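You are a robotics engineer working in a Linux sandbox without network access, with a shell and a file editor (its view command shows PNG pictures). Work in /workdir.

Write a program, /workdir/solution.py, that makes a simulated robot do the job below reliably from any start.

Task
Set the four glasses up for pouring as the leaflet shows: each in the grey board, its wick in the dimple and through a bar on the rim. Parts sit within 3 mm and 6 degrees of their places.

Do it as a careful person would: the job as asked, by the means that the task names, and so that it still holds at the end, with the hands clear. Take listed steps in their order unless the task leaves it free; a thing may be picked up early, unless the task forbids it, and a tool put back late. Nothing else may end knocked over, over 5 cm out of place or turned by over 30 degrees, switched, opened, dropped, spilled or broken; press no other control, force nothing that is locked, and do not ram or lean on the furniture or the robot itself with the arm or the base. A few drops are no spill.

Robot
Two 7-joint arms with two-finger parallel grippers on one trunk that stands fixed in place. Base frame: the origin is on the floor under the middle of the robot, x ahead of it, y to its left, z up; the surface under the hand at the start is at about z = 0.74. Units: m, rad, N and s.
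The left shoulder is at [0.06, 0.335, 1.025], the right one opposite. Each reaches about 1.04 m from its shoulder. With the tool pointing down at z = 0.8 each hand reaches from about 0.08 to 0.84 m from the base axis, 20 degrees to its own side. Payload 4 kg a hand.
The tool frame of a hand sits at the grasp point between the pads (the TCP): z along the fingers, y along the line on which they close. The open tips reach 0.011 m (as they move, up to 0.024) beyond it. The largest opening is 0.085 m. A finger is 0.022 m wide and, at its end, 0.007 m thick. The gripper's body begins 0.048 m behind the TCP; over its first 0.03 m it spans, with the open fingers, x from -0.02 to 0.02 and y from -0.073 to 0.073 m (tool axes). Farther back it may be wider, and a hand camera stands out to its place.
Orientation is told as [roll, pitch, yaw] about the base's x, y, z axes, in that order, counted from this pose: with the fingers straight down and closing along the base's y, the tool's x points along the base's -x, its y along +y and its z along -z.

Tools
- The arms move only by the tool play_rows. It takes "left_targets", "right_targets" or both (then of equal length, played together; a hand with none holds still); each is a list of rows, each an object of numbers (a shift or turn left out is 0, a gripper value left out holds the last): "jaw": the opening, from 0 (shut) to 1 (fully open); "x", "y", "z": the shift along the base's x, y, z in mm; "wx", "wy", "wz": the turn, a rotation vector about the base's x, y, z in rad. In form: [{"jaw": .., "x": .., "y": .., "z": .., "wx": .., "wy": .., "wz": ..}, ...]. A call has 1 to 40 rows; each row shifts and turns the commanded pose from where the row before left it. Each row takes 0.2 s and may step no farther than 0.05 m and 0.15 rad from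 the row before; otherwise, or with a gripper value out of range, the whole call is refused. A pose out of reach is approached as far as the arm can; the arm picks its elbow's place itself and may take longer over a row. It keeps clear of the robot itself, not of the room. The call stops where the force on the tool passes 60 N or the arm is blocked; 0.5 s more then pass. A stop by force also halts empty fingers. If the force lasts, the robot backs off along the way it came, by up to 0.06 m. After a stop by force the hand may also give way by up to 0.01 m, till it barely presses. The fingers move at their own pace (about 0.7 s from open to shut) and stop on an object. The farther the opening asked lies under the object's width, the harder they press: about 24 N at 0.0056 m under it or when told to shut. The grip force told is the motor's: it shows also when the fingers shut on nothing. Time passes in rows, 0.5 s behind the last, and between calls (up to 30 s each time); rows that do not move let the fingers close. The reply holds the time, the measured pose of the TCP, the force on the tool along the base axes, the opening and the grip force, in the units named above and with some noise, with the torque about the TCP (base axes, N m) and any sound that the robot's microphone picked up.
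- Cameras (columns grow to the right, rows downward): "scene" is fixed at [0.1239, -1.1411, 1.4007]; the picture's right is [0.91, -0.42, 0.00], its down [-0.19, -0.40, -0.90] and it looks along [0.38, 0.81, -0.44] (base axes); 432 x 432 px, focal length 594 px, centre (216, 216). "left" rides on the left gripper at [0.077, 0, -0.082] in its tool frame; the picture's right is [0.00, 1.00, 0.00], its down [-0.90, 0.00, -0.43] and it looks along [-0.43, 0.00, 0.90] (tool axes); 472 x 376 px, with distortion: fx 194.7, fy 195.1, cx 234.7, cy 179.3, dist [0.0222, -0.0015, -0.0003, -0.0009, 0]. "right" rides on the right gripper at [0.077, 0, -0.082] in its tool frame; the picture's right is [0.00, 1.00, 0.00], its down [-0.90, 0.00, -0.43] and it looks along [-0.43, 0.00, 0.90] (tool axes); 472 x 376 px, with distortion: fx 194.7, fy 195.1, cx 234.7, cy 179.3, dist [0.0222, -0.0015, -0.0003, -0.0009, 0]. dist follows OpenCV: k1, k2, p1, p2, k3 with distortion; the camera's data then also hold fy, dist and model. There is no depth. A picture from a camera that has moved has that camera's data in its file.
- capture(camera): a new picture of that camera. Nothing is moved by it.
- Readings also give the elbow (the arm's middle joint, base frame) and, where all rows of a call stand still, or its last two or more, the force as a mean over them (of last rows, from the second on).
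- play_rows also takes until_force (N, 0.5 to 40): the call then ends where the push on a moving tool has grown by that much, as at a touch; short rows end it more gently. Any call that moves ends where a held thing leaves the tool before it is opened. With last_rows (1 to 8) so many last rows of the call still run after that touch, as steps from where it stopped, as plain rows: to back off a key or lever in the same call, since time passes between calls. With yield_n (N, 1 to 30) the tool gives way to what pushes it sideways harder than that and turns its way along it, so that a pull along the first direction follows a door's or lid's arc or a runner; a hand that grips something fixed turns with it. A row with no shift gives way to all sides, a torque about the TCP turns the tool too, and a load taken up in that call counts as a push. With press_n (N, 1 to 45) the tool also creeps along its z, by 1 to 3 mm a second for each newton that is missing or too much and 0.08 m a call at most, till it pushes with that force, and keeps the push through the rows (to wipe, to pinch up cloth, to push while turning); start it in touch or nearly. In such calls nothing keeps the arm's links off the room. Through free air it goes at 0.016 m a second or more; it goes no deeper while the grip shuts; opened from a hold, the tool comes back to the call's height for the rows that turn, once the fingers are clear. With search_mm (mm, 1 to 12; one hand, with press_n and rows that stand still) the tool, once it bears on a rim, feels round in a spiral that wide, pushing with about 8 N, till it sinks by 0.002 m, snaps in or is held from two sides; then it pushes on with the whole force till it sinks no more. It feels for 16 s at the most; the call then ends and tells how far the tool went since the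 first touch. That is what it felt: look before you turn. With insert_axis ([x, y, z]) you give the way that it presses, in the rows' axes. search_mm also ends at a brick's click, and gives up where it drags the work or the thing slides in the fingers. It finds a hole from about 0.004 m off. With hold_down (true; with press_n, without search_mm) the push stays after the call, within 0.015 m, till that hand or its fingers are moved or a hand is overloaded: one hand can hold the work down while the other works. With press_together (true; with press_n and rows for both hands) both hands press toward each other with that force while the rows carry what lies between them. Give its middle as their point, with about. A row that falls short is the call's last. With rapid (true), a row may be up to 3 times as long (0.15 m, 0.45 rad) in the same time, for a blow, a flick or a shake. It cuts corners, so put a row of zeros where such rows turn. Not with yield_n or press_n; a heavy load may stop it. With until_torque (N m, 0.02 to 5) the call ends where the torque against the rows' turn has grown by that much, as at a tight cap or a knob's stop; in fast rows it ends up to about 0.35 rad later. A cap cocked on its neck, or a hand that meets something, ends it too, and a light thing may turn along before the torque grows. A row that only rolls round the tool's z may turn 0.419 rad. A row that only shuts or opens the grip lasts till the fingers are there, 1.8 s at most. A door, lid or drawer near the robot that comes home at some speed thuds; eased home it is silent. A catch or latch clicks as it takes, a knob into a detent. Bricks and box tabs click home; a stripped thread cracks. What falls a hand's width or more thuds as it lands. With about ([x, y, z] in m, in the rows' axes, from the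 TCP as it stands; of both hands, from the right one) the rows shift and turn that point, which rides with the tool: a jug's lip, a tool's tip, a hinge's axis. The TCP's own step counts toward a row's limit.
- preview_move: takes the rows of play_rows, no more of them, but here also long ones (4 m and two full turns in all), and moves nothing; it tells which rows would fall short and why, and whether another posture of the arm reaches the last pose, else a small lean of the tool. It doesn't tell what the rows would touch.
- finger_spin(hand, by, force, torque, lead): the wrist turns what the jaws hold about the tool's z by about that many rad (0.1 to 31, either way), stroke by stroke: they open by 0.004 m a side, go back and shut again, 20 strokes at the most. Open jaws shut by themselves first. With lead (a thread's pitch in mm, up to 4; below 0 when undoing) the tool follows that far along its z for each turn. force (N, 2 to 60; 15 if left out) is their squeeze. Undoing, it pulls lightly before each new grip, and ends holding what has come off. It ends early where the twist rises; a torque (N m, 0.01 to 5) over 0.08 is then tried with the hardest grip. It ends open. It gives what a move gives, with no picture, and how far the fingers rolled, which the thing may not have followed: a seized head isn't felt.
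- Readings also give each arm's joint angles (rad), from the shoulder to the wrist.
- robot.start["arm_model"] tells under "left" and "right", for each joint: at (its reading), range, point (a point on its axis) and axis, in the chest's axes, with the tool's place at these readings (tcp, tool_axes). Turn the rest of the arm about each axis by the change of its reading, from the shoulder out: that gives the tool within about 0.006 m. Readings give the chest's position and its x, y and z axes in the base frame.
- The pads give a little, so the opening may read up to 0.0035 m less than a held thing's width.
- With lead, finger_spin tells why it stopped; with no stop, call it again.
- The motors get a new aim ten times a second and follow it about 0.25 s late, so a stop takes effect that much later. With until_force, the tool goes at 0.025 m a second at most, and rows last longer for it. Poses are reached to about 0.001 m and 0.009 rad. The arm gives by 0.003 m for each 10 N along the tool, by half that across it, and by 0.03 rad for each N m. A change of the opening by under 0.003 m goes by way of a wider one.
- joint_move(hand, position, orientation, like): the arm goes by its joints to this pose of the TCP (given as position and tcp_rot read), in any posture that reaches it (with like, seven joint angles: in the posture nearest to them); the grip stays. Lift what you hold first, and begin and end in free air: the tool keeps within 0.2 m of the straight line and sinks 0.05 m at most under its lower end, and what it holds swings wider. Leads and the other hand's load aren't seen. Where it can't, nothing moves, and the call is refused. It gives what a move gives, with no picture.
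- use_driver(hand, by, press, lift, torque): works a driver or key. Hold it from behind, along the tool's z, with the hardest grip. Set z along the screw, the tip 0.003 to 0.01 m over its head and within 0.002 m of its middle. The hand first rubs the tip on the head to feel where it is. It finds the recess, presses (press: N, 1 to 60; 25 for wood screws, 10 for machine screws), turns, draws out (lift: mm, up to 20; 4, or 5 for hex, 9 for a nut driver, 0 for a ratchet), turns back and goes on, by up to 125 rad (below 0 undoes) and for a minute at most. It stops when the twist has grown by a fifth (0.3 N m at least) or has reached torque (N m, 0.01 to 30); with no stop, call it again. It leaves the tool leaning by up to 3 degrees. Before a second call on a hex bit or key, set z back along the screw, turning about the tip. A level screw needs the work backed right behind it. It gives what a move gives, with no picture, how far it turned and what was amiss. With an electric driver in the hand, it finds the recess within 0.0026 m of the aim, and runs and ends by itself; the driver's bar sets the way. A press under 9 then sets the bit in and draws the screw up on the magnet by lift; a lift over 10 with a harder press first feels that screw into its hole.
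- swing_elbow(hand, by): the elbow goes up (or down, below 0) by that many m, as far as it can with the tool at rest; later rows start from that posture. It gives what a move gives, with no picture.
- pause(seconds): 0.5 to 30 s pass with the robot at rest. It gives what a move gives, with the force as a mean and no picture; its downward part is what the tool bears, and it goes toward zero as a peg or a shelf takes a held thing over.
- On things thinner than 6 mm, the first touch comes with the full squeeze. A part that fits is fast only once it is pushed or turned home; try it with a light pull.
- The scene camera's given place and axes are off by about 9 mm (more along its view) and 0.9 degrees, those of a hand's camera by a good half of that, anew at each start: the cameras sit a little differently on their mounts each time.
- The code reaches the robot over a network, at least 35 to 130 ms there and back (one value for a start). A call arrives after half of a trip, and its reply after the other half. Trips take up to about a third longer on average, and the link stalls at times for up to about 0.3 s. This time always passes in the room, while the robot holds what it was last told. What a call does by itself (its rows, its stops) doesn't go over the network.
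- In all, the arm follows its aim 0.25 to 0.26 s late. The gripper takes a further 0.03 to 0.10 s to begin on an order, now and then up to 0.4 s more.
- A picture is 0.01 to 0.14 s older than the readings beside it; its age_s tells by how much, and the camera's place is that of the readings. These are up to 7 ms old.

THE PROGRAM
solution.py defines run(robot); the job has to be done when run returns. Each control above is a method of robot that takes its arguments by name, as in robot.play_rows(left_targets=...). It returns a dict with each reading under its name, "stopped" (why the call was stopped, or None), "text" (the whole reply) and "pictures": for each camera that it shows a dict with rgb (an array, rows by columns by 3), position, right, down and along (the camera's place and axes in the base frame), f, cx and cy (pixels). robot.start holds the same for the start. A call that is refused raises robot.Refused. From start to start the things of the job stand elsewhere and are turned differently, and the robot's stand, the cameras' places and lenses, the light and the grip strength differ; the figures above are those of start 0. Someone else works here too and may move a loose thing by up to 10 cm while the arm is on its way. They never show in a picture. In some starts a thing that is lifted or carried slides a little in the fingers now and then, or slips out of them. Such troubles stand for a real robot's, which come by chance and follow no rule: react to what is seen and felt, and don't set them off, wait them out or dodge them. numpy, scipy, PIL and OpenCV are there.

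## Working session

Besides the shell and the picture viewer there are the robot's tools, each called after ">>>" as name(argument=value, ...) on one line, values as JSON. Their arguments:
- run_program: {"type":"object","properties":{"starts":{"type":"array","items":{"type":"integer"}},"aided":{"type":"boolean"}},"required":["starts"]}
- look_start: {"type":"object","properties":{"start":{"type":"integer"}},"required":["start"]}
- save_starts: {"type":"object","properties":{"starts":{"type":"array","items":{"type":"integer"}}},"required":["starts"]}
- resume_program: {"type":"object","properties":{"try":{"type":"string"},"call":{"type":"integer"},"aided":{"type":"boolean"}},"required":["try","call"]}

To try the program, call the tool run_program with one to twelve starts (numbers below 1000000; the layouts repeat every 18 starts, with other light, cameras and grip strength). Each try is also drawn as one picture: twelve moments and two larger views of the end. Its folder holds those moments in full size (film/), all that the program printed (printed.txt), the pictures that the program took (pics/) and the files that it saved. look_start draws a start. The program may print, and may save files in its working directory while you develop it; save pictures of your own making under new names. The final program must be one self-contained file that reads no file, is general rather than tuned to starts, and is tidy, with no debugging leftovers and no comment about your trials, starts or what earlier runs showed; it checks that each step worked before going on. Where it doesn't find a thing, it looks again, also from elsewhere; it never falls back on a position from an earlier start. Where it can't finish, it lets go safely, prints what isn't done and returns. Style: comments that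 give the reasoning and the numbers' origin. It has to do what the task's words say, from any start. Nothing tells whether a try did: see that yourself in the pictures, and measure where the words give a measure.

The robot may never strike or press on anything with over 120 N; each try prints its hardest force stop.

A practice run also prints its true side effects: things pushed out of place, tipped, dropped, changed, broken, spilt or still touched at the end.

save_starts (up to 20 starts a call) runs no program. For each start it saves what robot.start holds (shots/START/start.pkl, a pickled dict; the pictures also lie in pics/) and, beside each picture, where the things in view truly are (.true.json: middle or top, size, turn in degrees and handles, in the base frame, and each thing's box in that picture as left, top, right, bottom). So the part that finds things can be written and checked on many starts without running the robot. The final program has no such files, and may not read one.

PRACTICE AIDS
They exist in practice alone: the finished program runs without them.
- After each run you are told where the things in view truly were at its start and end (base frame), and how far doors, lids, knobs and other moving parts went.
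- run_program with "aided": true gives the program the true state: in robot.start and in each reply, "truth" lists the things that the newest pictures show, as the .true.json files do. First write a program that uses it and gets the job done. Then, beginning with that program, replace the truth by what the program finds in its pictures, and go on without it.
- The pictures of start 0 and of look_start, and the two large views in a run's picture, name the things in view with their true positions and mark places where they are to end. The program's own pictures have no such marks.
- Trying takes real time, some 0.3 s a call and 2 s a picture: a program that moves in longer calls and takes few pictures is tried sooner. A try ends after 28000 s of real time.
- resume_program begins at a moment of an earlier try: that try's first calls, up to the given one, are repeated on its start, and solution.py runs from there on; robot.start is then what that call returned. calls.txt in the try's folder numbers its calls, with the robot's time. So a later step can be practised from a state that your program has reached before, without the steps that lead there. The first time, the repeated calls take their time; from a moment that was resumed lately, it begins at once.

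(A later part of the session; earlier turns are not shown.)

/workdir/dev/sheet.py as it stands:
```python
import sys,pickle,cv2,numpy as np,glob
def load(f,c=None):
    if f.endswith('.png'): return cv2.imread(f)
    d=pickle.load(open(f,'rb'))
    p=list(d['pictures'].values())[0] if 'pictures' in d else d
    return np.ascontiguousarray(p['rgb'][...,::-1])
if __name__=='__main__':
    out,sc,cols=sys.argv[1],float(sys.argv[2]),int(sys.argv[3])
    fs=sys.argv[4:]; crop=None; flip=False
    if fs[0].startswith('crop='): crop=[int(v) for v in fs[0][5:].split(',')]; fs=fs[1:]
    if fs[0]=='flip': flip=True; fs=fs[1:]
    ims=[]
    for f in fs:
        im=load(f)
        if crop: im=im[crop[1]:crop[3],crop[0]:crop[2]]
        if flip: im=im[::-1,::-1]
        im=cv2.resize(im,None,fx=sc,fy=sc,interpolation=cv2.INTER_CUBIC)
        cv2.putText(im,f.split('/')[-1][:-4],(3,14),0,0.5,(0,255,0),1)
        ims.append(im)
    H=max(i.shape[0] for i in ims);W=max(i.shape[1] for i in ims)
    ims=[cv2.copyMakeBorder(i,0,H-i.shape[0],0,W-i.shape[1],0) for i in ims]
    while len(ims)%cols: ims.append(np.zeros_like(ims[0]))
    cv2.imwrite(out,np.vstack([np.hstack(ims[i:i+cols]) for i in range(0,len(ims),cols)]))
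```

>>> run_program(starts=[1], aided=true)

```text
start 1: the program crashed; ended at 11 s after 4 calls; force stops 0; side effects: none; picture: runs/005_start1/film.png
truly, at the start (base frame, m): amber glass middle [0.532, -0.015, 0.769], turned -136.0 degrees; tabbed wick middle [0.505, -0.181, 0.795], turned -83.0 degrees; wick bar middle [0.499, -0.38, 0.747], turned -163.0 degrees; frosted glass middle [0.487, 0.091, 0.769], turned -91.0 degrees; tabbed wick middle [0.51, -0.223, 0.795], turned -83.0 degrees; wick bar middle [0.542, -0.47, 0.747], turned 53.0 degrees; frosted glass middle [0.502, -0.105, 0.769], turned 3.0 degrees; tabbed wick middle [0.515, -0.265, 0.795], turned -83.0 degrees; wick bar middle [0.446, -0.3, 0.747], turned 90.0 degrees; amber glass middle [0.624, 0.004, 0.769], turned 149.0 degrees; tabbed wick middle [0.52, -0.307, 0.795], turned -83.0 degrees; wick bar middle [0.44, -0.484, 0.747], turned 40.0 degrees; wick rest middle [0.512, -0.244, 0.746], turned -83.0 degrees; gift tray middle [0.602, 0.325, 0.755], turned -90.0 degrees; pouring board middle [0.63, -0.22, 0.752], turned -90.0 degrees; purple wax rose middle [0.82, 0.28, 0.759], turned -90.0 degrees
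truly, at the end (base frame, m): amber glass middle [0.532, -0.015, 0.769], turned -136.0 degrees; tabbed wick middle [0.505, -0.181, 0.795], turned -83.0 degrees; wick bar middle [0.499, -0.38, 0.747], turned -163.0 degrees; frosted glass middle [0.487, 0.091, 0.769], turned -91.0 degrees; tabbed wick middle [0.51, -0.223, 0.795], turned -83.0 degrees; wick bar middle [0.542, -0.47, 0.747], turned 53.0 degrees; frosted glass middle [0.502, -0.105, 0.769], turned 3.0 degrees; tabbed wick middle [0.515, -0.265, 0.795], turned -83.0 degrees; wick bar middle [0.446, -0.3, 0.747], turned 90.0 degrees; amber glass middle [0.624, 0.004, 0.769], turned 149.0 degrees; tabbed wick middle [0.52, -0.307, 0.795], turned -83.0 degrees; wick bar middle [0.44, -0.484, 0.747], turned 40.0 degrees; wick rest middle [0.512, -0.244, 0.746], turned -83.0 degrees; pouring board middle [0.63, -0.22, 0.752], turned -90.0 degrees; gift tray middle [0.602, 0.325, 0.755], turned -90.0 degrees; leaflet middle [0.879, -0.149, 0.873], turned -75.0 degrees
  go left t=2.6 [0.3293 0.4507 1.02  ] a=[179.9  -0.2   0.2] err=[-0.7  0.7  0. ] F=[ 0.1  0.  -1.3] gap=0.085 0.0 []
  go right t=8.8 [ 0.5491 -0.2     1.0006] a=[-0.3 25.  -0.1] err=[-0.9  0.   0.6] F=[ 0.5 -1.4 -0.3] gap=0.0853 0.0 []
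  go right t=10.7 [ 0.565  -0.3798  0.9737] a=[ 0.  25.   0.1] err=[0.1 0.2 0.6] F=[ 0.1  0.6 -0.9] gap=0.0853 0.0 []
Traceback (most recent call last):
  File "solution.py", line 98, in run
    for x,y in ((.6,-.38),(.6,.0),(.72,-.05),(.72,-.35)): camview(R,[x,y,1.08],np.array([0,25,0])*DEG,'survey')
                                                          ~~~~~~~^^^^^^^^^^^^^^^^^^^^^^^^^^^^^^^^^^^^^^^^^^^^^^
  File "solution.py", line 92, in camview
    arm.go((np.array(cam)-att(a)@[.077,0,-.082],a)); see(arm,tag)
                                                     ~~~^^^^^^^^^
  File "solution.py", line 88, in see
    upd(cap(arm,tag))
        ~~~^^^^^^^^^
  File "solution.py", line 45, in cap
    o=arm.r.capture(camera=arm.side); arm.read(o); N[0]+=1
                                      ~~~~~~~~^^^
  File "solution.py", line 13, in read
    s.p=np.array(o[h+'_position']); s.R=Ro.from_euler('xyz',o[h+'_tcp_rot']).as_matrix()@np.diag([-1.,1,-1]); s.gap=o[h+'_finger_gap']; s.F=np.array(o[h+'_contact_force'])
                 ~^^^^^^^^^^^^^^^
KeyError: 'right_position'
```

```bash
cd /workdir; sed -i "s/o=arm.r.capture(camera=arm.side); arm.read(o); N\[0\]+=1/o={**arm.o,**arm.r.capture(camera=arm.side)}; N[0]+=1/" dev/core1.py; cat dev/core1.py dev/aid1.py > solution.py
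```

```text
(no output)
```

>>> run_program(starts=[1], aided=true)

```text
start 1: the program ran to its end; ended at 324 s after 326 calls; force stops 0; side effects: none; picture: runs/006_start1/film.png
truly, at the start (base frame, m): amber glass middle [0.532, -0.015, 0.769], turned -136.0 degrees; tabbed wick middle [0.505, -0.181, 0.795], turned -83.0 degrees; wick bar middle [0.499, -0.38, 0.747], turned -163.0 degrees; frosted glass middle [0.487, 0.091, 0.769], turned -91.0 degrees; tabbed wick middle [0.51, -0.223, 0.795], turned -83.0 degrees; wick bar middle [0.542, -0.47, 0.747], turned 53.0 degrees; frosted glass middle [0.502, -0.105, 0.769], turned 3.0 degrees; tabbed wick middle [0.515, -0.265, 0.795], turned -83.0 degrees; wick bar middle [0.446, -0.3, 0.747], turned 90.0 degrees; amber glass middle [0.624, 0.004, 0.769], turned 149.0 degrees; tabbed wick middle [0.52, -0.307, 0.795], turned -83.0 degrees; wick bar middle [0.44, -0.484, 0.747], turned 40.0 degrees; wick rest middle [0.512, -0.244, 0.746], turned -83.0 degrees; gift tray middle [0.602, 0.325, 0.755], turned -90.0 degrees; pouring board middle [0.63, -0.22, 0.752], turned -90.0 degrees; purple wax rose middle [0.82, 0.28, 0.759], turned -90.0 degrees
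truly, at the end (base frame, m): amber glass middle [0.63, -0.339, 0.781], turned -166.0 degrees; tabbed wick middle [0.631, -0.099, 0.803], turned -83.0 degrees; wick bar middle [0.63, -0.18, 0.772], turned -179.0 degrees; frosted glass middle [0.559, 0.054, 0.769], turned -91.0 degrees; tabbed wick middle [0.631, -0.18, 0.799], turned -82.0 degrees; wick bar middle [0.63, -0.26, 0.811], turned 0.0 degrees; frosted glass middle [0.631, -0.26, 0.781], turned 63.0 degrees; tabbed wick middle [0.631, -0.261, 0.803], turned -82.0 degrees; wick bar middle [0.631, -0.1, 0.811], turned 0.0 degrees; amber glass middle [0.63, -0.099, 0.781], turned 164.0 degrees; tabbed wick middle [0.63, -0.34, 0.804], turned -82.0 degrees; wick bar middle [0.63, -0.338, 0.811], turned 0.0 degrees; pouring board middle [0.63, -0.22, 0.752], turned -90.0 degrees; wick rest middle [0.512, -0.244, 0.746], turned -83.0 degrees; leaflet middle [0.879, -0.149, 0.873], turned -75.0 degrees; gift tray middle [0.602, 0.325, 0.755], turned -90.0 degrees
ool [-0.4  0.  25.1]
  go right t=311.2 [ 0.6237 -0.3397  0.886 ] a=[ 0.3 15.   0. ] err=[-0.4 -0.1 -0. ] F=[-0.3  0.2  0.4] gap=0.0182 28.9 []
  go right t=312.0 [ 0.6238 -0.3399  0.8864] a=[ 0.3 15.1  0. ] err=[-0.3 -0.3  0.4] F=[ 0.1  0.2 -0.4] gap=0.0182 28.6 []
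  go right t=312.8 [ 0.6246 -0.3388  0.8855] a=[ 0.3 15.   0. ] err=[ 0.5  0.8 -0.5] F=[ 0.1  1.  -0.1] gap=0.0182 28.8 []
  go right t=313.6 [ 0.6239 -0.3399  0.8865] a=[ 0.3 15.1  0. ] err=[-0.2 -0.3  0.5] F=[-0.4  0.4 -1. ] gap=0.0182 29.1 []
  go right t=316.6 [ 0.6248 -0.3404  0.8637] a=[ 0.3 15.1  0. ] err=[ 0.7 -0.8 -0.3] F=[ 0.2  0.6 -0.9] gap=0.0182 29.0 []
SEE bthread [ 0.631 -0.34   0.839] yaw 0.0 tilt 0 [0.832, 0.847] in tool [-0.5 -0.4 25.5]
  go right t=319.2 [ 0.624  -0.3387  0.8356] a=[ 0.3 15.1  0. ] err=[-0.1  0.9  4.6] F=[ 0.2 -0.3 -0.2] gap=0.0182 28.7 ["stopped in row 9 (right hand): the force on the tool changed by as much as was asked; the commanded pose now lies on the row's line, as far along as the tool got"]
SEE bdown [ 0.63  -0.338  0.812] yaw 0.0 tilt 0 [0.804, 0.819] in tool [-0.4 -0.7 24.3]
  grip 0.026 0.0262 0.1 [ 0.1 -0.3  0.8] [ 0.6234 -0.3394  0.8358]
  go right t=321.4 [ 0.6235 -0.34    0.9058] a=[ 0.3 15.1  0. ] err=[ 0.1 -0.6  0. ] F=[0.7 0.7 0.1] gap=0.0262 0.1 []
SEE bdone [ 0.63  -0.338  0.811] yaw 0.0 tilt 0 [0.804, 0.819] in tool [-18.5  -2.   93.2]
  go right t=323.6 [ 0.5947 -0.2189  0.9124] a=[-0.2 24.7  0.1] err=[-0.2  1.1 -0.7] F=[ 0.4  0.2 -0.3] gap=0.0262 0.0 []
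frosted glass [0.559, 0.054, 0.769] -91.0 0 [0.74, 0.798]
frosted glass [0.631, -0.26, 0.781] 63.0 0 [0.752, 0.81]
pouring board [0.63, -0.22, 0.752] -90.0 0 [0.74, 0.765]
wick rest [0.512, -0.244, 0.746] -83.0 0 [0.74, 0.753]
amber glass [0.63, -0.339, 0.781] -166.0 0 [0.752, 0.81]
amber glass [0.63, -0.099, 0.781] 164.0 0 [0.752, 0.81]
gift tray [0.602, 0.325, 0.755] -90.0 0 [0.74, 0.77]
purple wax rose [0.82, 0.28, 0.759] -90.0 0 [0.74, 0.777]
tabbed wick [0.631, -0.099, 0.803] -83.0 0 [0.756, 0.851]
tabbed wick [0.631, -0.18, 0.799] -82.0 0 [0.752, 0.847]
tabbed wick [0.631, -0.261, 0.803] -82.0 0 [0.756, 0.851]
tabbed wick [0.63, -0.34, 0.804] -82.0 0 [0.756, 0.851]
wick bar [0.63, -0.18, 0.772] -179.0 0 [0.765, 0.78]
wick bar [0.63, -0.26, 0.811] 0.0 0 [0.804, 0.819]
wick bar [0.631, -0.1, 0.811] 0.0 0 [0.804, 0.819]
wick bar [0.63, -0.338, 0.811] 0.0 0 [0.804, 0.819]
leaflet [0.879, -0.149, 0.873] -75.0 0 [0.74, 1.005]
large red petal [0.745, -0.85, 0.777] -90.0 5 [0.747, 0.808]
```

```bash
cd /workdir; R=runs/006_start1; grep -vE '^  go.*\[\]$' $R/printed.txt | sed 's/the force on the tool changed.*//' | cut -c1-190 | head -190
```

```text
PLAN amber [0.624 0.004 0.769] (18.2, np.float64(0.02168776243038393), array([0.622     , 0.0045359 , 0.79372741]), array([-0.26179939,  0.26179939,  0.        ]))
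SEE ghigh [0.624 0.004 0.769] yaw 149.0 tilt 0 [0.74, 0.798] in tool [-35.8   0.4 146.6]
PLAN amber [0.624 0.004 0.769] (18.2, np.float64(0.02168776243038393), array([0.622     , 0.0045359 , 0.79372741]), array([-0.26179939,  0.26179939,  0.        ]))
SEE gover [0.624 0.004 0.769] yaw 149.0 tilt 0 [0.74, 0.798] in tool [-16.5   0.1  67.1]
SEE gat [0.624 0.004 0.769] yaw 149.0 tilt 0 [0.74, 0.798] in tool [-4.3 -0.  24.6]
  grip 0 0.0502 28.7 [ 0.3 -0.7  0.9] [0.622  0.0046 0.7941]
SEE ggrip [0.624 0.004 0.769] yaw 149.0 tilt 0 [0.74, 0.798] in tool [-4.4  0.1 24.8]
SEE glift [0.624 0.004 0.799] yaw 149.0 tilt 0 [0.77, 0.828] in tool [-4.4 -0.1 24.3]
SEE ghover [ 0.631 -0.101  0.802] yaw 164.0 tilt 0 [0.773, 0.831] in tool [-3.4  0.9 24.7]
  go right t=62.8 [ 0.627  -0.0989  0.8061] a=[ 0.  14.8 -0.2] err=[0.1 0.2 4.4] F=[ 0.4 -0.7  0.4] gap=0.0502 28.9 ["stopped in row 1 (right hand): 
SEE gdown [ 0.629 -0.099  0.781] yaw 164.0 tilt 0 [0.752, 0.81] in tool [-4.5  0.  24.8]
  grip 0.062 0.0621 0.1 [1.1 0.5 0.5] [ 0.6269 -0.0989  0.8061]
SEE gdone [ 0.629 -0.099  0.781] yaw 164.0 tilt 0 [0.752, 0.81] in tool [-19.1  -0.9  82.5]
PLAN frosted [0.487 0.091 0.769] (18.5, np.float64(0.03574928597809107), array([0.48492945, 0.091     , 0.79372741]), array([0.        , 0.26179939, 0.        ]))
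SEE ghigh [0.487 0.091 0.769] yaw -91.0 tilt 0 [0.74, 0.798] in tool [-37.5  -0.2 145.9]
PLAN frosted [0.487 0.091 0.769] (18.5, np.float64(0.03574928597809107), array([0.48492945, 0.091     , 0.79372741]), array([0.        , 0.26179939, 0.        ]))
MOVED frosted glass [0.487 0.091 0.769] [0.542 0.062 0.769] 0
SEE gover [0.542 0.062 0.769] yaw -92.0 tilt 0 [0.74, 0.798] in tool [37.5 28.9 82.4]
MOVED frosted glass [0.542 0.062 0.769] [0.559 0.054 0.769] 0
SEE gat [0.559 0.054 0.769] yaw -91.0 tilt 0 [0.74, 0.798] in tool [65.5 38.1 43.2]
  grip 0 0.0 23.7 [0.7 0.3 0.1] [0.4852 0.0909 0.7939]
SEE ggrip [0.559 0.054 0.769] yaw -91.0 tilt 0 [0.74, 0.798] in tool [64.5 37.6 43. ]
SEE glift [0.559 0.054 0.769] yaw -91.0 tilt 0 [0.74, 0.798] in tool [57.3 38.2 71.4]
SEE ghover [0.559 0.054 0.769] yaw -91.0 tilt 0 [0.74, 0.798] in tool [ -12.1 -195.6   56. ]
SEE gdown [0.559 0.054 0.769] yaw -91.0 tilt 0 [0.74, 0.798] in tool [ -82.3 -429.2   44.1]
  grip 0.062 0.0623 0.0 [ 0.6 -0.1 -0.4] [ 0.6265 -0.3756  0.834 ]
SEE gdone [0.559 0.054 0.769] yaw -91.0 tilt 0 [0.74, 0.798] in tool [ -98.9 -429.9  102.8]
PLAN frosted [ 0.502 -0.105  0.769] (17.3, np.float64(0.02628151763268214), array([ 0.50096472, -0.10320685,  0.79372741]), array([-1.04719755,  0.26179939,  0.        ]))
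SEE ghigh [ 0.502 -0.105  0.769] yaw 3.0 tilt 0 [0.74, 0.798] in tool [-37.7   0.2 145.9]
PLAN frosted [ 0.502 -0.105  0.769] (17.3, np.float64(0.02628151763268214), array([ 0.50096472, -0.10320685,  0.79372741]), array([-1.04719755,  0.26179939,  0.        ]))
SEE gover [ 0.502 -0.105  0.769] yaw 3.0 tilt 0 [0.74, 0.798] in tool [-15.7   0.7  68.7]
SEE gat [ 0.502 -0.105  0.769] yaw 3.0 tilt 0 [0.74, 0.798] in tool [-5.1 -0.1 23.2]
  grip 0 0.0503 28.5 [-0.4 -1.2  1.2] [ 0.5015 -0.104   0.7932]
SEE ggrip [ 0.502 -0.104  0.769] yaw 3.0 tilt 0 [0.74, 0.798] in tool [-6.  -0.4 23.4]
SEE glift [ 0.502 -0.104  0.8  ] yaw 3.0 tilt 0 [0.771, 0.829] in tool [-5.8 -0.4 23.2]
SEE ghover [ 0.629 -0.259  0.801] yaw 63.0 tilt 0 [0.772, 0.83] in tool [-5.8 -0.1 23. ]
  go right t=102.0 [ 0.6299 -0.26    0.8053] a=[ 0.1 14.7 -0.1] err=[0.2 0.1 4.6] F=[-0.3  0.8  0. ] gap=0.0503 29.1 ["stopped in row 1 (right hand): 
SEE gdown [ 0.63  -0.26   0.781] yaw 63.0 tilt 0 [0.752, 0.81] in tool [-6.1 -0.  23.5]
  grip 0.062 0.0622 0.0 [0.6 0.  0.1] [ 0.6299 -0.26    0.8053]
SEE gdone [ 0.63  -0.26   0.781] yaw 63.0 tilt 0 [0.752, 0.81] in tool [-20.8  -0.4  81.4]
PLAN amber [ 0.532 -0.015  0.769] (17.9, np.float64(0.02068657333329999), array([ 0.53020685, -0.01603528,  0.79372741]), array([0.52359878, 0.26179939, 0.        ]))
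SEE ghigh [ 0.532 -0.015  0.769] yaw -136.0 tilt 0 [0.74, 0.798] in tool [-36.9  -1.3 145.8]
PLAN amber [ 0.532 -0.015  0.769] (17.9, np.float64(0.02068657333329999), array([ 0.53020685, -0.01603528,  0.79372741]), array([0.52359878, 0.26179939, 0.        ]))
SEE gover [ 0.532 -0.015  0.769] yaw -136.0 tilt 0 [0.74, 0.798] in tool [-15.9   0.8  67.6]
SEE gat [ 0.532 -0.015  0.769] yaw -136.0 tilt 0 [0.74, 0.798] in tool [-4.1  0.9 24.8]
  grip 0 0.0501 28.9 [-0.6 -0.6 -0.1] [ 0.5296 -0.0154  0.7944]
SEE ggrip [ 0.531 -0.015  0.769] yaw -135.0 tilt 0 [0.74, 0.798] in tool [-5.2  0.3 24.9]
SEE glift [ 0.533 -0.015  0.799] yaw -135.0 tilt 0 [0.77, 0.828] in tool [-4.1  0.1 25. ]
SEE ghover [ 0.629 -0.339  0.801] yaw -166.0 tilt 0 [0.772, 0.83] in tool [-5.1  0.1 25.3]
  go right t=120.3 [ 0.6285 -0.3396  0.8065] a=[-0.2 15.   0.1] err=[0.1 0.3 3.8] F=[ 1.1  0.  -0.3] gap=0.0501 28.7 ["stopped in row 1 (right hand): 
SEE gdown [ 0.631 -0.34   0.781] yaw -166.0 tilt 0 [0.752, 0.81] in tool [-4.2  0.4 25.3]
  grip 0.062 0.062 0.2 [-0.8  0.2 -0.2] [ 0.6282 -0.3407  0.8067]
SEE gdone [ 0.63  -0.34   0.781] yaw -166.0 tilt 0 [0.752, 0.81] in tool [-20.4  -1.5  83. ]
SEE wover [ 0.505 -0.181  0.795] yaw -83.0 tilt 0 [0.748, 0.843] in tool [-19.1   1.9  92.6]
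SEE wside [ 0.505 -0.181  0.795] yaw -83.0 tilt 0 [0.748, 0.843] in tool [-17.4  35.2  84.6]
SEE wat [ 0.505 -0.181  0.795] yaw -83.0 tilt 0 [0.748, 0.843] in tool [-7.1  0.2 51.5]
  grip 0 0.0029 23.0 [-0.1 -0.3  0.2] [ 0.4986 -0.1807  0.8467]
SEE wgrip [ 0.505 -0.181  0.796] yaw -83.0 tilt 0 [0.748, 0.843] in tool [-6.7  0.  50.7]
SEE wlift [ 0.506 -0.182  0.815] yaw -83.0 tilt 0 [0.767, 0.862] in tool [-6.8  0.5 51. ]
SEE whigh [ 0.631 -0.099  0.87 ] yaw -82.0 tilt 0 [0.822, 0.917] in tool [-6.4 -0.2 50.7]
SEE whover [ 0.63  -0.1    0.812] yaw -83.0 tilt 0 [0.765, 0.86] in tool [-6.6  0.5 51.3]
  go right t=139.8 [ 0.6237 -0.0997  0.8562] a=[-0.1 15.   0.2] err=[ 0.3 -0.2  6.6] F=[ 0.3 -0.1  0. ] gap=0.0029 23.3 ["stopped in row 5 (right hand): 
SEE wdown [ 0.63  -0.1    0.805] yaw -83.0 tilt 0 [0.758, 0.853] in tool [-7.2  0.5 51.1]
  grip 0.02 0.02 0.0 [ 0.5 -0.9 -0.9] [ 0.6237 -0.0997  0.8562]
SEE wdone [ 0.629 -0.1    0.804] yaw -83.0 tilt 1 [0.756, 0.851] in tool [-18.5   1.   90.3]
SEE wover [ 0.51  -0.223  0.795] yaw -83.0 tilt 0 [0.748, 0.843] in tool [-19.6  -1.   93.7]
SEE wside [ 0.51  -0.223  0.795] yaw -83.0 tilt 0 [0.748, 0.843] in tool [-17.7  35.2  83.6]
SEE wat [ 0.51  -0.223  0.795] yaw -83.0 tilt 0 [0.748, 0.843] in tool [-7.6 -0.3 50.4]
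  grip 0 0.0027 23.3 [ 0.5 -1.1  0.8] [ 0.5044 -0.2233  0.8457]
SEE wgrip [ 0.51  -0.223  0.796] yaw -83.0 tilt 0 [0.748, 0.843] in tool [-7.4 -0.3 49.5]
SEE wlift [ 0.51  -0.222  0.816] yaw -83.0 tilt 0 [0.769, 0.864] in tool [-7.8 -0.4 50.5]
SEE whigh [ 0.631 -0.181  0.87 ] yaw -82.0 tilt 0 [0.823, 0.918] in tool [-7.6 -0.1 50.1]
SEE whover [ 0.63  -0.18   0.812] yaw -83.0 tilt 0 [0.765, 0.86] in tool [-7.5  0.3 50.3]
  go right t=159.0 [ 0.6256 -0.1797  0.8496] a=[-0.3 14.9  0.2] err=[1.1 0.7 0.3] F=[-1.3  0.5  1.2] gap=0.0027 23.2 ["stopped in row 6 (right hand): 
SEE wdown [ 0.631 -0.18   0.8  ] yaw -82.0 tilt 0 [0.752, 0.847] in tool [-7.5  0.5 49.3]
  grip 0.02 0.0199 0.0 [-1.  -0.3  0.9] [ 0.6255 -0.1796  0.8495]
SEE wdone [ 0.631 -0.179  0.799] yaw -82.0 tilt 0 [0.752, 0.847] in tool [-17.   -0.8  89.6]
SEE wover [ 0.515 -0.265  0.795] yaw -83.0 tilt 0 [0.748, 0.843] in tool [-20.6   0.1  92.7]
SEE wside [ 0.515 -0.265  0.795] yaw -83.0 tilt 0 [0.748, 0.843] in tool [-15.5  34.3  83.8]
SEE wat [ 0.515 -0.265  0.795] yaw -83.0 tilt 0 [0.748, 0.843] in tool [-7.2  0.9 50.3]
  grip 0 0.0027 23.1 [0.1 0.9 0. ] [ 0.5088 -0.2647  0.8458]
SEE wgrip [ 0.515 -0.265  0.796] yaw -83.0 tilt 0 [0.748, 0.843] in tool [-6.9  0.1 49.7]
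SEE wlift [ 0.515 -0.264  0.817] yaw -83.0 tilt 0 [0.769, 0.864] in tool [-7.  -0.8 49. ]
SEE whigh [ 0.63  -0.261  0.869] yaw -83.0 tilt 1 [0.821, 0.916] in tool [-7.2  0.4 49.4]
SEE whover [ 0.631 -0.262  0.812] yaw -82.0 tilt 0 [0.764, 0.859] in tool [-7.1  0.3 49.3]
  go right t=180.9 [ 0.6243 -0.261   0.8532] a=[ 0.3 14.8 -0.1] err=[ 0.2 -0.2  5.5] F=[-0.5 -0.1  0.4] gap=0.0027 23.0 ["stopped in row 5 (right hand): 
SEE wdown [ 0.63  -0.261  0.804] yaw -82.0 tilt 0 [0.756, 0.851] in tool [-7.  -0.1 49. ]
  grip 0.02 0.02 0.1 [-0.4  0.2  0.2] [ 0.6242 -0.2611  0.8531]
SEE wdone [ 0.63  -0.261  0.803] yaw -82.0 tilt 0 [0.756, 0.851] in tool [-17.4  -0.3  89. ]
SEE wover [ 0.52  -0.307  0.795] yaw -83.0 tilt 0 [0.748, 0.843] in tool [-19.1   1.2  92.4]
SEE wside [ 0.52  -0.307  0.795] yaw -83.0 tilt 0 [0.748, 0.843] in tool [-16.1  32.8  84.9]
SEE wat [ 0.52  -0.307  0.795] yaw -83.0 tilt 0 [0.748, 0.843] in tool [-7.2  0.1 49.9]
  grip 0 0.0028 23.3 [ 0.  -0.7  0.7] [ 0.5141 -0.3068  0.8452]
SEE wgrip [ 0.52  -0.307  0.796] yaw -83.0 tilt 0 [0.748, 0.843] in tool [-6.9  0.2 49.1]
SEE wlift [ 0.52  -0.307  0.816] yaw -83.0 tilt 0 [0.768, 0.863] in tool [-7.5 -0.3 49.2]
SEE whigh [ 0.631 -0.339  0.87 ] yaw -83.0 tilt 0 [0.822, 0.917] in tool [-7.3  0.3 49.1]
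SEE whover [ 0.63  -0.34   0.813] yaw -82.0 tilt 0 [0.766, 0.861] in tool [-7.2 -0.3 49.7]
  go right t=199.4 [ 0.6245 -0.3405  0.8548] a=[ 0.3 14.7  0.2] err=[-0.  -0.2  6.8] F=[0.1 0.6 0. ] gap=0.0028 23.6 ["stopped in row 6 (right hand): 
SEE wdown [ 0.63  -0.34   0.805] yaw -82.0 tilt 0 [0.758, 0.853] in tool [-7.3 -0.3 49.6]
  grip 0.02 0.0201 0.1 [-0.2 -0.1  0.7] [ 0.6245 -0.3405  0.8547]
SEE wdone [ 0.63  -0.34   0.803] yaw -82.0 tilt 0 [0.756, 0.851] in tool [-17.   -0.2  90.1]
PLAN bar [ 0.446 -0.3    0.747] (np.float64(18.2), np.float64(0.021512089105723102), array([ 0.446     , -0.30595284,  0.77171629]), array([1.57079633, 0.26179939, 0.        ]))
SEE bhigh [ 0.446 -0.3    0.747] yaw 90.0 tilt 0 [0.74, 0.755] in tool [-34.6  -1.2 149.7]
PLAN bar [ 0.446 -0.3    0.747] (np.float64(18.2), np.float64(0.021512089105723102), array([ 0.446     , -0.30595284,  0.77171629]), array([1.57079633, 0.26179939, 0.        ]))
SEE bover [ 0.446 -0.3    0.747] yaw 90.0 tilt 0 [0.74, 0.755] in tool [-8.   0.1 53.8]
  grip 0 0.0178 28.7 [-0.3  0.1 -0.3] [ 0.4457 -0.3056  0.7717]
SEE bgrip [ 0.446 -0.3    0.748] yaw 90.0 tilt 0 [0.74, 0.755] in tool [-0.6  0.3 24.3]
SEE blift [ 0.446 -0.3    0.778] yaw 90.0 tilt 0 [0.77, 0.785] in tool [-1.1 -0.6 24.5]
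SEE bside [ 0.629 -0.077  0.885] yaw 0.0 tilt 0 [0.877, 0.892] in tool [-1.5  0.  24. ]
SEE bside [ 0.63  -0.125  0.864] yaw 0.0 tilt 0 [0.857, 0.872] in tool [-1.7  0.9 25.3]
SEE bhover [ 0.63  -0.101  0.864] yaw 0.0 tilt 0 [0.856, 0.871] in tool [-0.9 -0.3 24.5]
SEE bthread [ 0.629 -0.101  0.839] yaw 0.0 tilt 0 [0.832, 0.847] in tool [-1.6  0.3 25. ]
  go right t=239.7 [ 0.6256 -0.1001  0.8356] a=[-0.  14.9 -0.4] err=[0.9 0.5 5.1] F=[ 0.7 -0.9  0.5] gap=0.0178 28.8 ["stopped in row 9 (right hand): 
SEE bdown [ 0.631 -0.1    0.812] yaw 0.0 tilt 0 [0.804, 0.819] in tool [-0.8 -0.3 24.2]
  grip 0.026 0.0264 0.0 [-0.3 -0.5 -0.3] [ 0.6256 -0.1001  0.8354]
SEE bdone [ 0.631 -0.1    0.811] yaw 0.0 tilt 0 [0.804, 0.819] in tool [-18.4  -1.5  93.2]
PLAN bar [ 0.499 -0.38   0.747] (np.float64(17.39547452532862), np.float64(0.01773547452532862), array([ 0.49330727, -0.38174044,  0.77171629]), array([0.29670597, 0.26179939, 0.        ]))
SEE bhigh [ 0.499 -0.38   0.747] yaw -163.0 tilt 0 [0.74, 0.755] in tool [-35.1   0.4 149.5]
PLAN bar [ 0.499 -0.38   0.747] (np.float64(17.39547452532862), np.float64(0.01773547452532862), array([ 0.49330727, -0.38174044,  0.77171629]), array([0.29670597, 0.26179939, 0.        ]))
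SEE bover [ 0.499 -0.38   0.747] yaw -163.0 tilt 0 [0.74, 0.755] in tool [-7.7  0.7 53.7]
  grip 0 0.0181 28.5 [0.1 0.8 0. ] [ 0.4927 -0.382   0.7723]
SEE bgrip [ 0.499 -0.38   0.748] yaw -163.0 tilt 0 [0.74, 0.755] in tool [ 0.  -0.2 25.2]
SEE blift [ 0.5   -0.38   0.778] yaw -163.0 tilt 0 [0.77, 0.785] in tool [-0.1  0.3 25. ]
SEE bside [ 0.63  -0.154  0.884] yaw 180.0 tilt 0 [0.876, 0.892] in tool [ 0.  -0.  25.3]
SEE bside [ 0.63  -0.204  0.863] yaw 180.0 tilt 0 [0.856, 0.871] in tool [-0.5 -0.1 26. ]
SEE bhover [ 0.629 -0.18   0.864] yaw 180.0 tilt 0 [0.856, 0.872] in tool [-0.7 -0.  25.3]
SEE bthread [ 0.629 -0.181  0.839] yaw -180.0 tilt 0 [0.831, 0.847] in tool [-0.2  0.2 25.1]
SEE bdown [ 0.63  -0.18   0.807] yaw -180.0 tilt 0 [0.799, 0.814] in tool [-0.4 -0.1 25.1]
  grip 0.026 0.0263 0.0 [-0.4 -0.2  0.4] [ 0.6238 -0.1801  0.8314]
MOVED wick bar [ 0.63  -0.18   0.807] [ 0.63  -0.18   0.772] 0
SEE bdone [ 0.63  -0.18   0.772] yaw -179.0 tilt 0 [0.765, 0.78] in tool [-28.8   0.5 126.9]
PLAN bar [ 0.542 -0.47   0.747] (np.float64(18.94), np.float64(0.03243255636416702), array([ 0.53841749, -0.47475415,  0.77171629]), array([0.9250245 , 0.26179939, 0.        ]))
SEE bhigh [ 0.542 -0.47   0.747] yaw 53.0 tilt 0 [0.74, 0.755] in tool [-32.5  -0.2 147.7]
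PLAN bar [ 0.542 -0.47   0.747] (np.float64(18.94), np.float64(0.03243255636416702), array([ 0.53841749, -0.47475415,  0.77171629]), array([0.9250245 , 0.26179939, 0.        ]))
SEE bover [ 0.542 -0.47   0.747] yaw 53.0 tilt 0 [0.74, 0.755] in tool [-9.4  1.9 54.6]
  grip 0 0.0179 29.0 [ 0.1  0.5 -0.4] [ 0.5386 -0.4744  0.772 ]
SEE bgrip [ 0.542 -0.469  0.748] yaw 53.0 tilt 0 [0.74, 0.755] in tool [-0.2 -0.5 24.8]
SEE blift [ 0.543 -0.47   0.777] yaw 53.0 tilt 0 [0.77, 0.785] in tool [-0.4 -0.1 25. ]
SEE bside [ 0.63  -0.234  0.885] yaw 0.0 tilt 1 [0.877, 0.893] in tool [-0.3 -0.4 25. ]
SEE bside [ 0.629 -0.285  0.864] yaw 0.0 tilt 0 [0.856, 0.872] in tool [-0.9  0.5 25.1]
SEE bhover [ 0.63  -0.261  0.864] yaw 0.0 tilt 0 [0.856, 0.872] in tool [-0.1  0.1 25.5]
SEE bthread [ 0.63  -0.26   0.839] yaw 0.0 tilt 0 [0.831, 0.846] in tool [-0.5 -0.2 25. ]
  go right t=291.6 [ 0.6245 -0.26    0.8362] a=[-0.  15.   0.1] err=[0.6 0.1 5.5] F=[1.1 0.5 0.1] gap=0.0179 29.1 ["stopped in row 9 (right hand): 
SEE bdown [ 0.631 -0.26   0.812] yaw 0.0 tilt 0 [0.804, 0.819] in tool [ 0.   0.  25.1]
  grip 0.026 0.0262 0.0 [-0.3  0.1  0.2] [ 0.6243 -0.2602  0.8363]
SEE bdone [ 0.63  -0.26   0.811] yaw 0.0 tilt 0 [0.804, 0.819] in tool [-19.9  -0.   93.8]
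PLAN bar [ 0.44  -0.484  0.747] (np.float64(19.2), np.float64(0.11373260302527616), array([ 0.43543986, -0.48782641,  0.77171629]), array([0.6981317 , 0.26179939, 0.        ]))
SEE bhigh [ 0.44  -0.484  0.747] yaw 40.0 tilt 0 [0.74, 0.755] in tool [-34.   -1.  149.2]
PLAN bar [ 0.44  -0.484  0.747] (np.float64(19.2), np.float64(0.11373260302527616), array([ 0.43543986, -0.48782641,  0.77171629]), array([0.6981317 , 0.26179939, 0.        ]))
SEE bover [ 0.44  -0.484  0.747] yaw 40.0 tilt 0 [0.74, 0.755] in tool [-7.8  0.5 54.4]
  grip 0 0.0182 29.1 [ 0.9 -0.3 -0.3] [ 0.4356 -0.4887  0.7717]
SEE bgrip [ 0.44  -0.485  0.748] yaw 40.0 tilt 0 [0.74, 0.755] in tool [-0.6 -0.  24.4]
SEE blift [ 0.44  -0.484  0.778] yaw 40.0 tilt 0 [0.77, 0.786] in tool [-0.7  0.4 25.2]
SEE bside [ 0.63  -0.316  0.884] yaw 0.0 tilt 1 [0.876, 0.892] in tool [-0.9 -0.3 24.9]
SEE bside [ 0.63  -0.363  0.865] yaw 0.0 tilt 0 [0.857, 0.872] in tool [-0.4  0.2 24.7]
SEE bhover [ 0.63  -0.34   0.865] yaw 0.0 tilt 0 [0.858, 0.873] in tool [-0.4  0.  25.1]
SEE bthread [ 0.631 -0.34   0.839] yaw 0.0 tilt 0 [0.832, 0.847] in tool [-0.5 -0.4 25.5]
  go right t=319.2 [ 0.624  -0.3387  0.8356] a=[ 0.3 15.1  0. ] err=[-0.1  0.9  4.6] F=[ 0.2 -0.3 -0.2] gap=0.0182 28.7 ["stopped in row 9 (right hand): 
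SEE bdown [ 0.63  -0.338  0.812] yaw 0.0 tilt 0 [0.804, 0.819] in tool [-0.4 -0.7 24.3]
  grip 0.026 0.0262 0.1 [ 0.1 -0.3  0.8] [ 0.6234 -0.3394  0.8358]
SEE bdone [ 0.63  -0.338  0.811] yaw 0.0 tilt 0 [0.804, 0.819] in tool [-18.5  -2.   93.2]
frosted glass [0.559, 0.054, 0.769] -91.0 0 [0.74, 0.798]
frosted glass [0.631, -0.26, 0.781] 63.0 0 [0.752, 0.81]
pouring board [0.63, -0.22, 0.752] -90.0 0 [0.74, 0.765]
wick rest [0.512, -0.244, 0.746] -83.0 0 [0.74, 0.753]
amber glass [0.63, -0.339, 0.781] -166.0 0 [0.752, 0.81]
amber glass [0.63, -0.099, 0.781] 164.0 0 [0.752, 0.81]
gift tray [0.602, 0.325, 0.755] -90.0 0 [0.74, 0.77]
purple wax rose [0.82, 0.28, 0.759] -90.0 0 [0.74, 0.777]
tabbed wick [0.631, -0.099, 0.803] -83.0 0 [0.756, 0.851]
tabbed wick [0.631, -0.18, 0.799] -82.0 0 [0.752, 0.847]
tabbed wick [0.631, -0.261, 0.803] -82.0 0 [0.756, 0.851]
tabbed wick [0.63, -0.34, 0.804] -82.0 0 [0.756, 0.851]
wick bar [0.63, -0.18, 0.772] -179.0 0 [0.765, 0.78]
wick bar [0.63, -0.26, 0.811] 0.0 0 [0.804, 0.819]
wick bar [0.631, -0.1, 0.811] 0.0 0 [0.804, 0.819]
wick bar [0.63, -0.338, 0.811] 0.0 0 [0.804, 0.819]
leaflet [0.879, -0.149, 0.873] -75.0 0 [0.74, 1.005]
large red petal [0.745, -0.85, 0.777] -90.0 5 [0.747, 0.808]
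```

```bash
cd /workdir; R=runs/006_start1; ls $R/*.pkl | sed 's/.*\///' | tr '\n' ' '; python3 dev/sheet.py v/a.png 0.9 4 $R/*survey.pkl $R/*cal.pkl;  python3 dev/sheet.py v/b.png 1.5 4 crop=100,40,370,300 $R/*under.pkl $R/p0{17,18,20,22,23,24,33,34,38,39}*.pkl
```

```text
p001_survey.pkl p002_survey.pkl p003_survey.pkl p004_survey.pkl p005_cal.pkl p006_cal.pkl p007_cal.pkl p008_cal.pkl p009_cal.pkl p010_cal.pkl p011_cal.pkl p012_cal.pkl p013_cal.pkl p014_cal.pkl p015_cal.pkl p016_cal.pkl p017_ghigh.pkl p018_gover.pkl p019_gat.pkl p020_ggrip.pkl p021_glift.pkl p022_ghover.pkl p023_gdown.pkl p024_gdone.pkl p025_ghigh.pkl p026_gover.pkl p027_gat.pkl p028_ggrip.pkl p029_glift.pkl p030_ghover.pkl p031_gdown.pkl p032_gdone.pkl p033_ghigh.pkl p034_gover.pkl p035_gat.pkl p036_ggrip.pkl p037_glift.pkl p038_ghover.pkl p039_gdown.pkl p040_gdone.pkl p041_ghigh.pkl p042_gover.pkl p043_gat.pkl p044_ggrip.pkl p045_glift.pkl p046_ghover.pkl p047_gdown.pkl p048_gdone.pkl p049_wover.pkl p050_wside.pkl p051_wat.pkl p052_wgrip.pkl p053_wlift.pkl p054_whigh.pkl p055_whover.pkl p056_wdown.pkl p057_wdone.pkl p058_wover.pkl p059_wside.pkl p060_wat.pkl p061_wgrip.pkl p062_wlift.pkl p063_whigh.pkl p064_whover.pkl p065_wdown.pkl p066_wdone.pkl p067_wover.pkl p068_wside.pkl p069_wat.pkl p070_wgrip.pkl p071_wlift.pkl p072_whigh.pkl p073_whover.pkl p074_wdown.pkl p075_wdone.pkl p076_wover.pkl p077_wside.pkl p078_wat.pkl p079_wgrip.pkl p080_wlift.pkl p081_whigh.pkl p082_whover.pkl p083_wdown.pkl p084_wdone.pkl p085_bhigh.pkl p086_bover.pkl p087_bgrip.pkl p088_blift.pkl p089_under.pkl p090_under.pkl p091_under.pkl p092_bside.pkl p093_bside.pkl p094_bhover.pkl p095_bthread.pkl p096_bdown.pkl p097_bdone.pkl p098_bhigh.pkl p099_bover.pkl p100_bgrip.pkl p101_blift.pkl p102_bside.pkl p103_bside.pkl p104_bhover.pkl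 p105_bthread.pkl p106_bdown.pkl p107_bdone.pkl p108_bhigh.pkl p109_bover.pkl p110_bgrip.pkl p111_blift.pkl p112_bside.pkl p113_bside.pkl p114_bhover.pkl p115_bthread.pkl p116_bdown.pkl p117_bdone.pkl p118_bhigh.pkl p119_bover.pkl p120_bgrip.pkl p121_blift.pkl p122_bside.pkl p123_bside.pkl p124_bhover.pkl p125_bthread.pkl p126_bdown.pkl p127_bdone.pkl p128_end.pkl 
```

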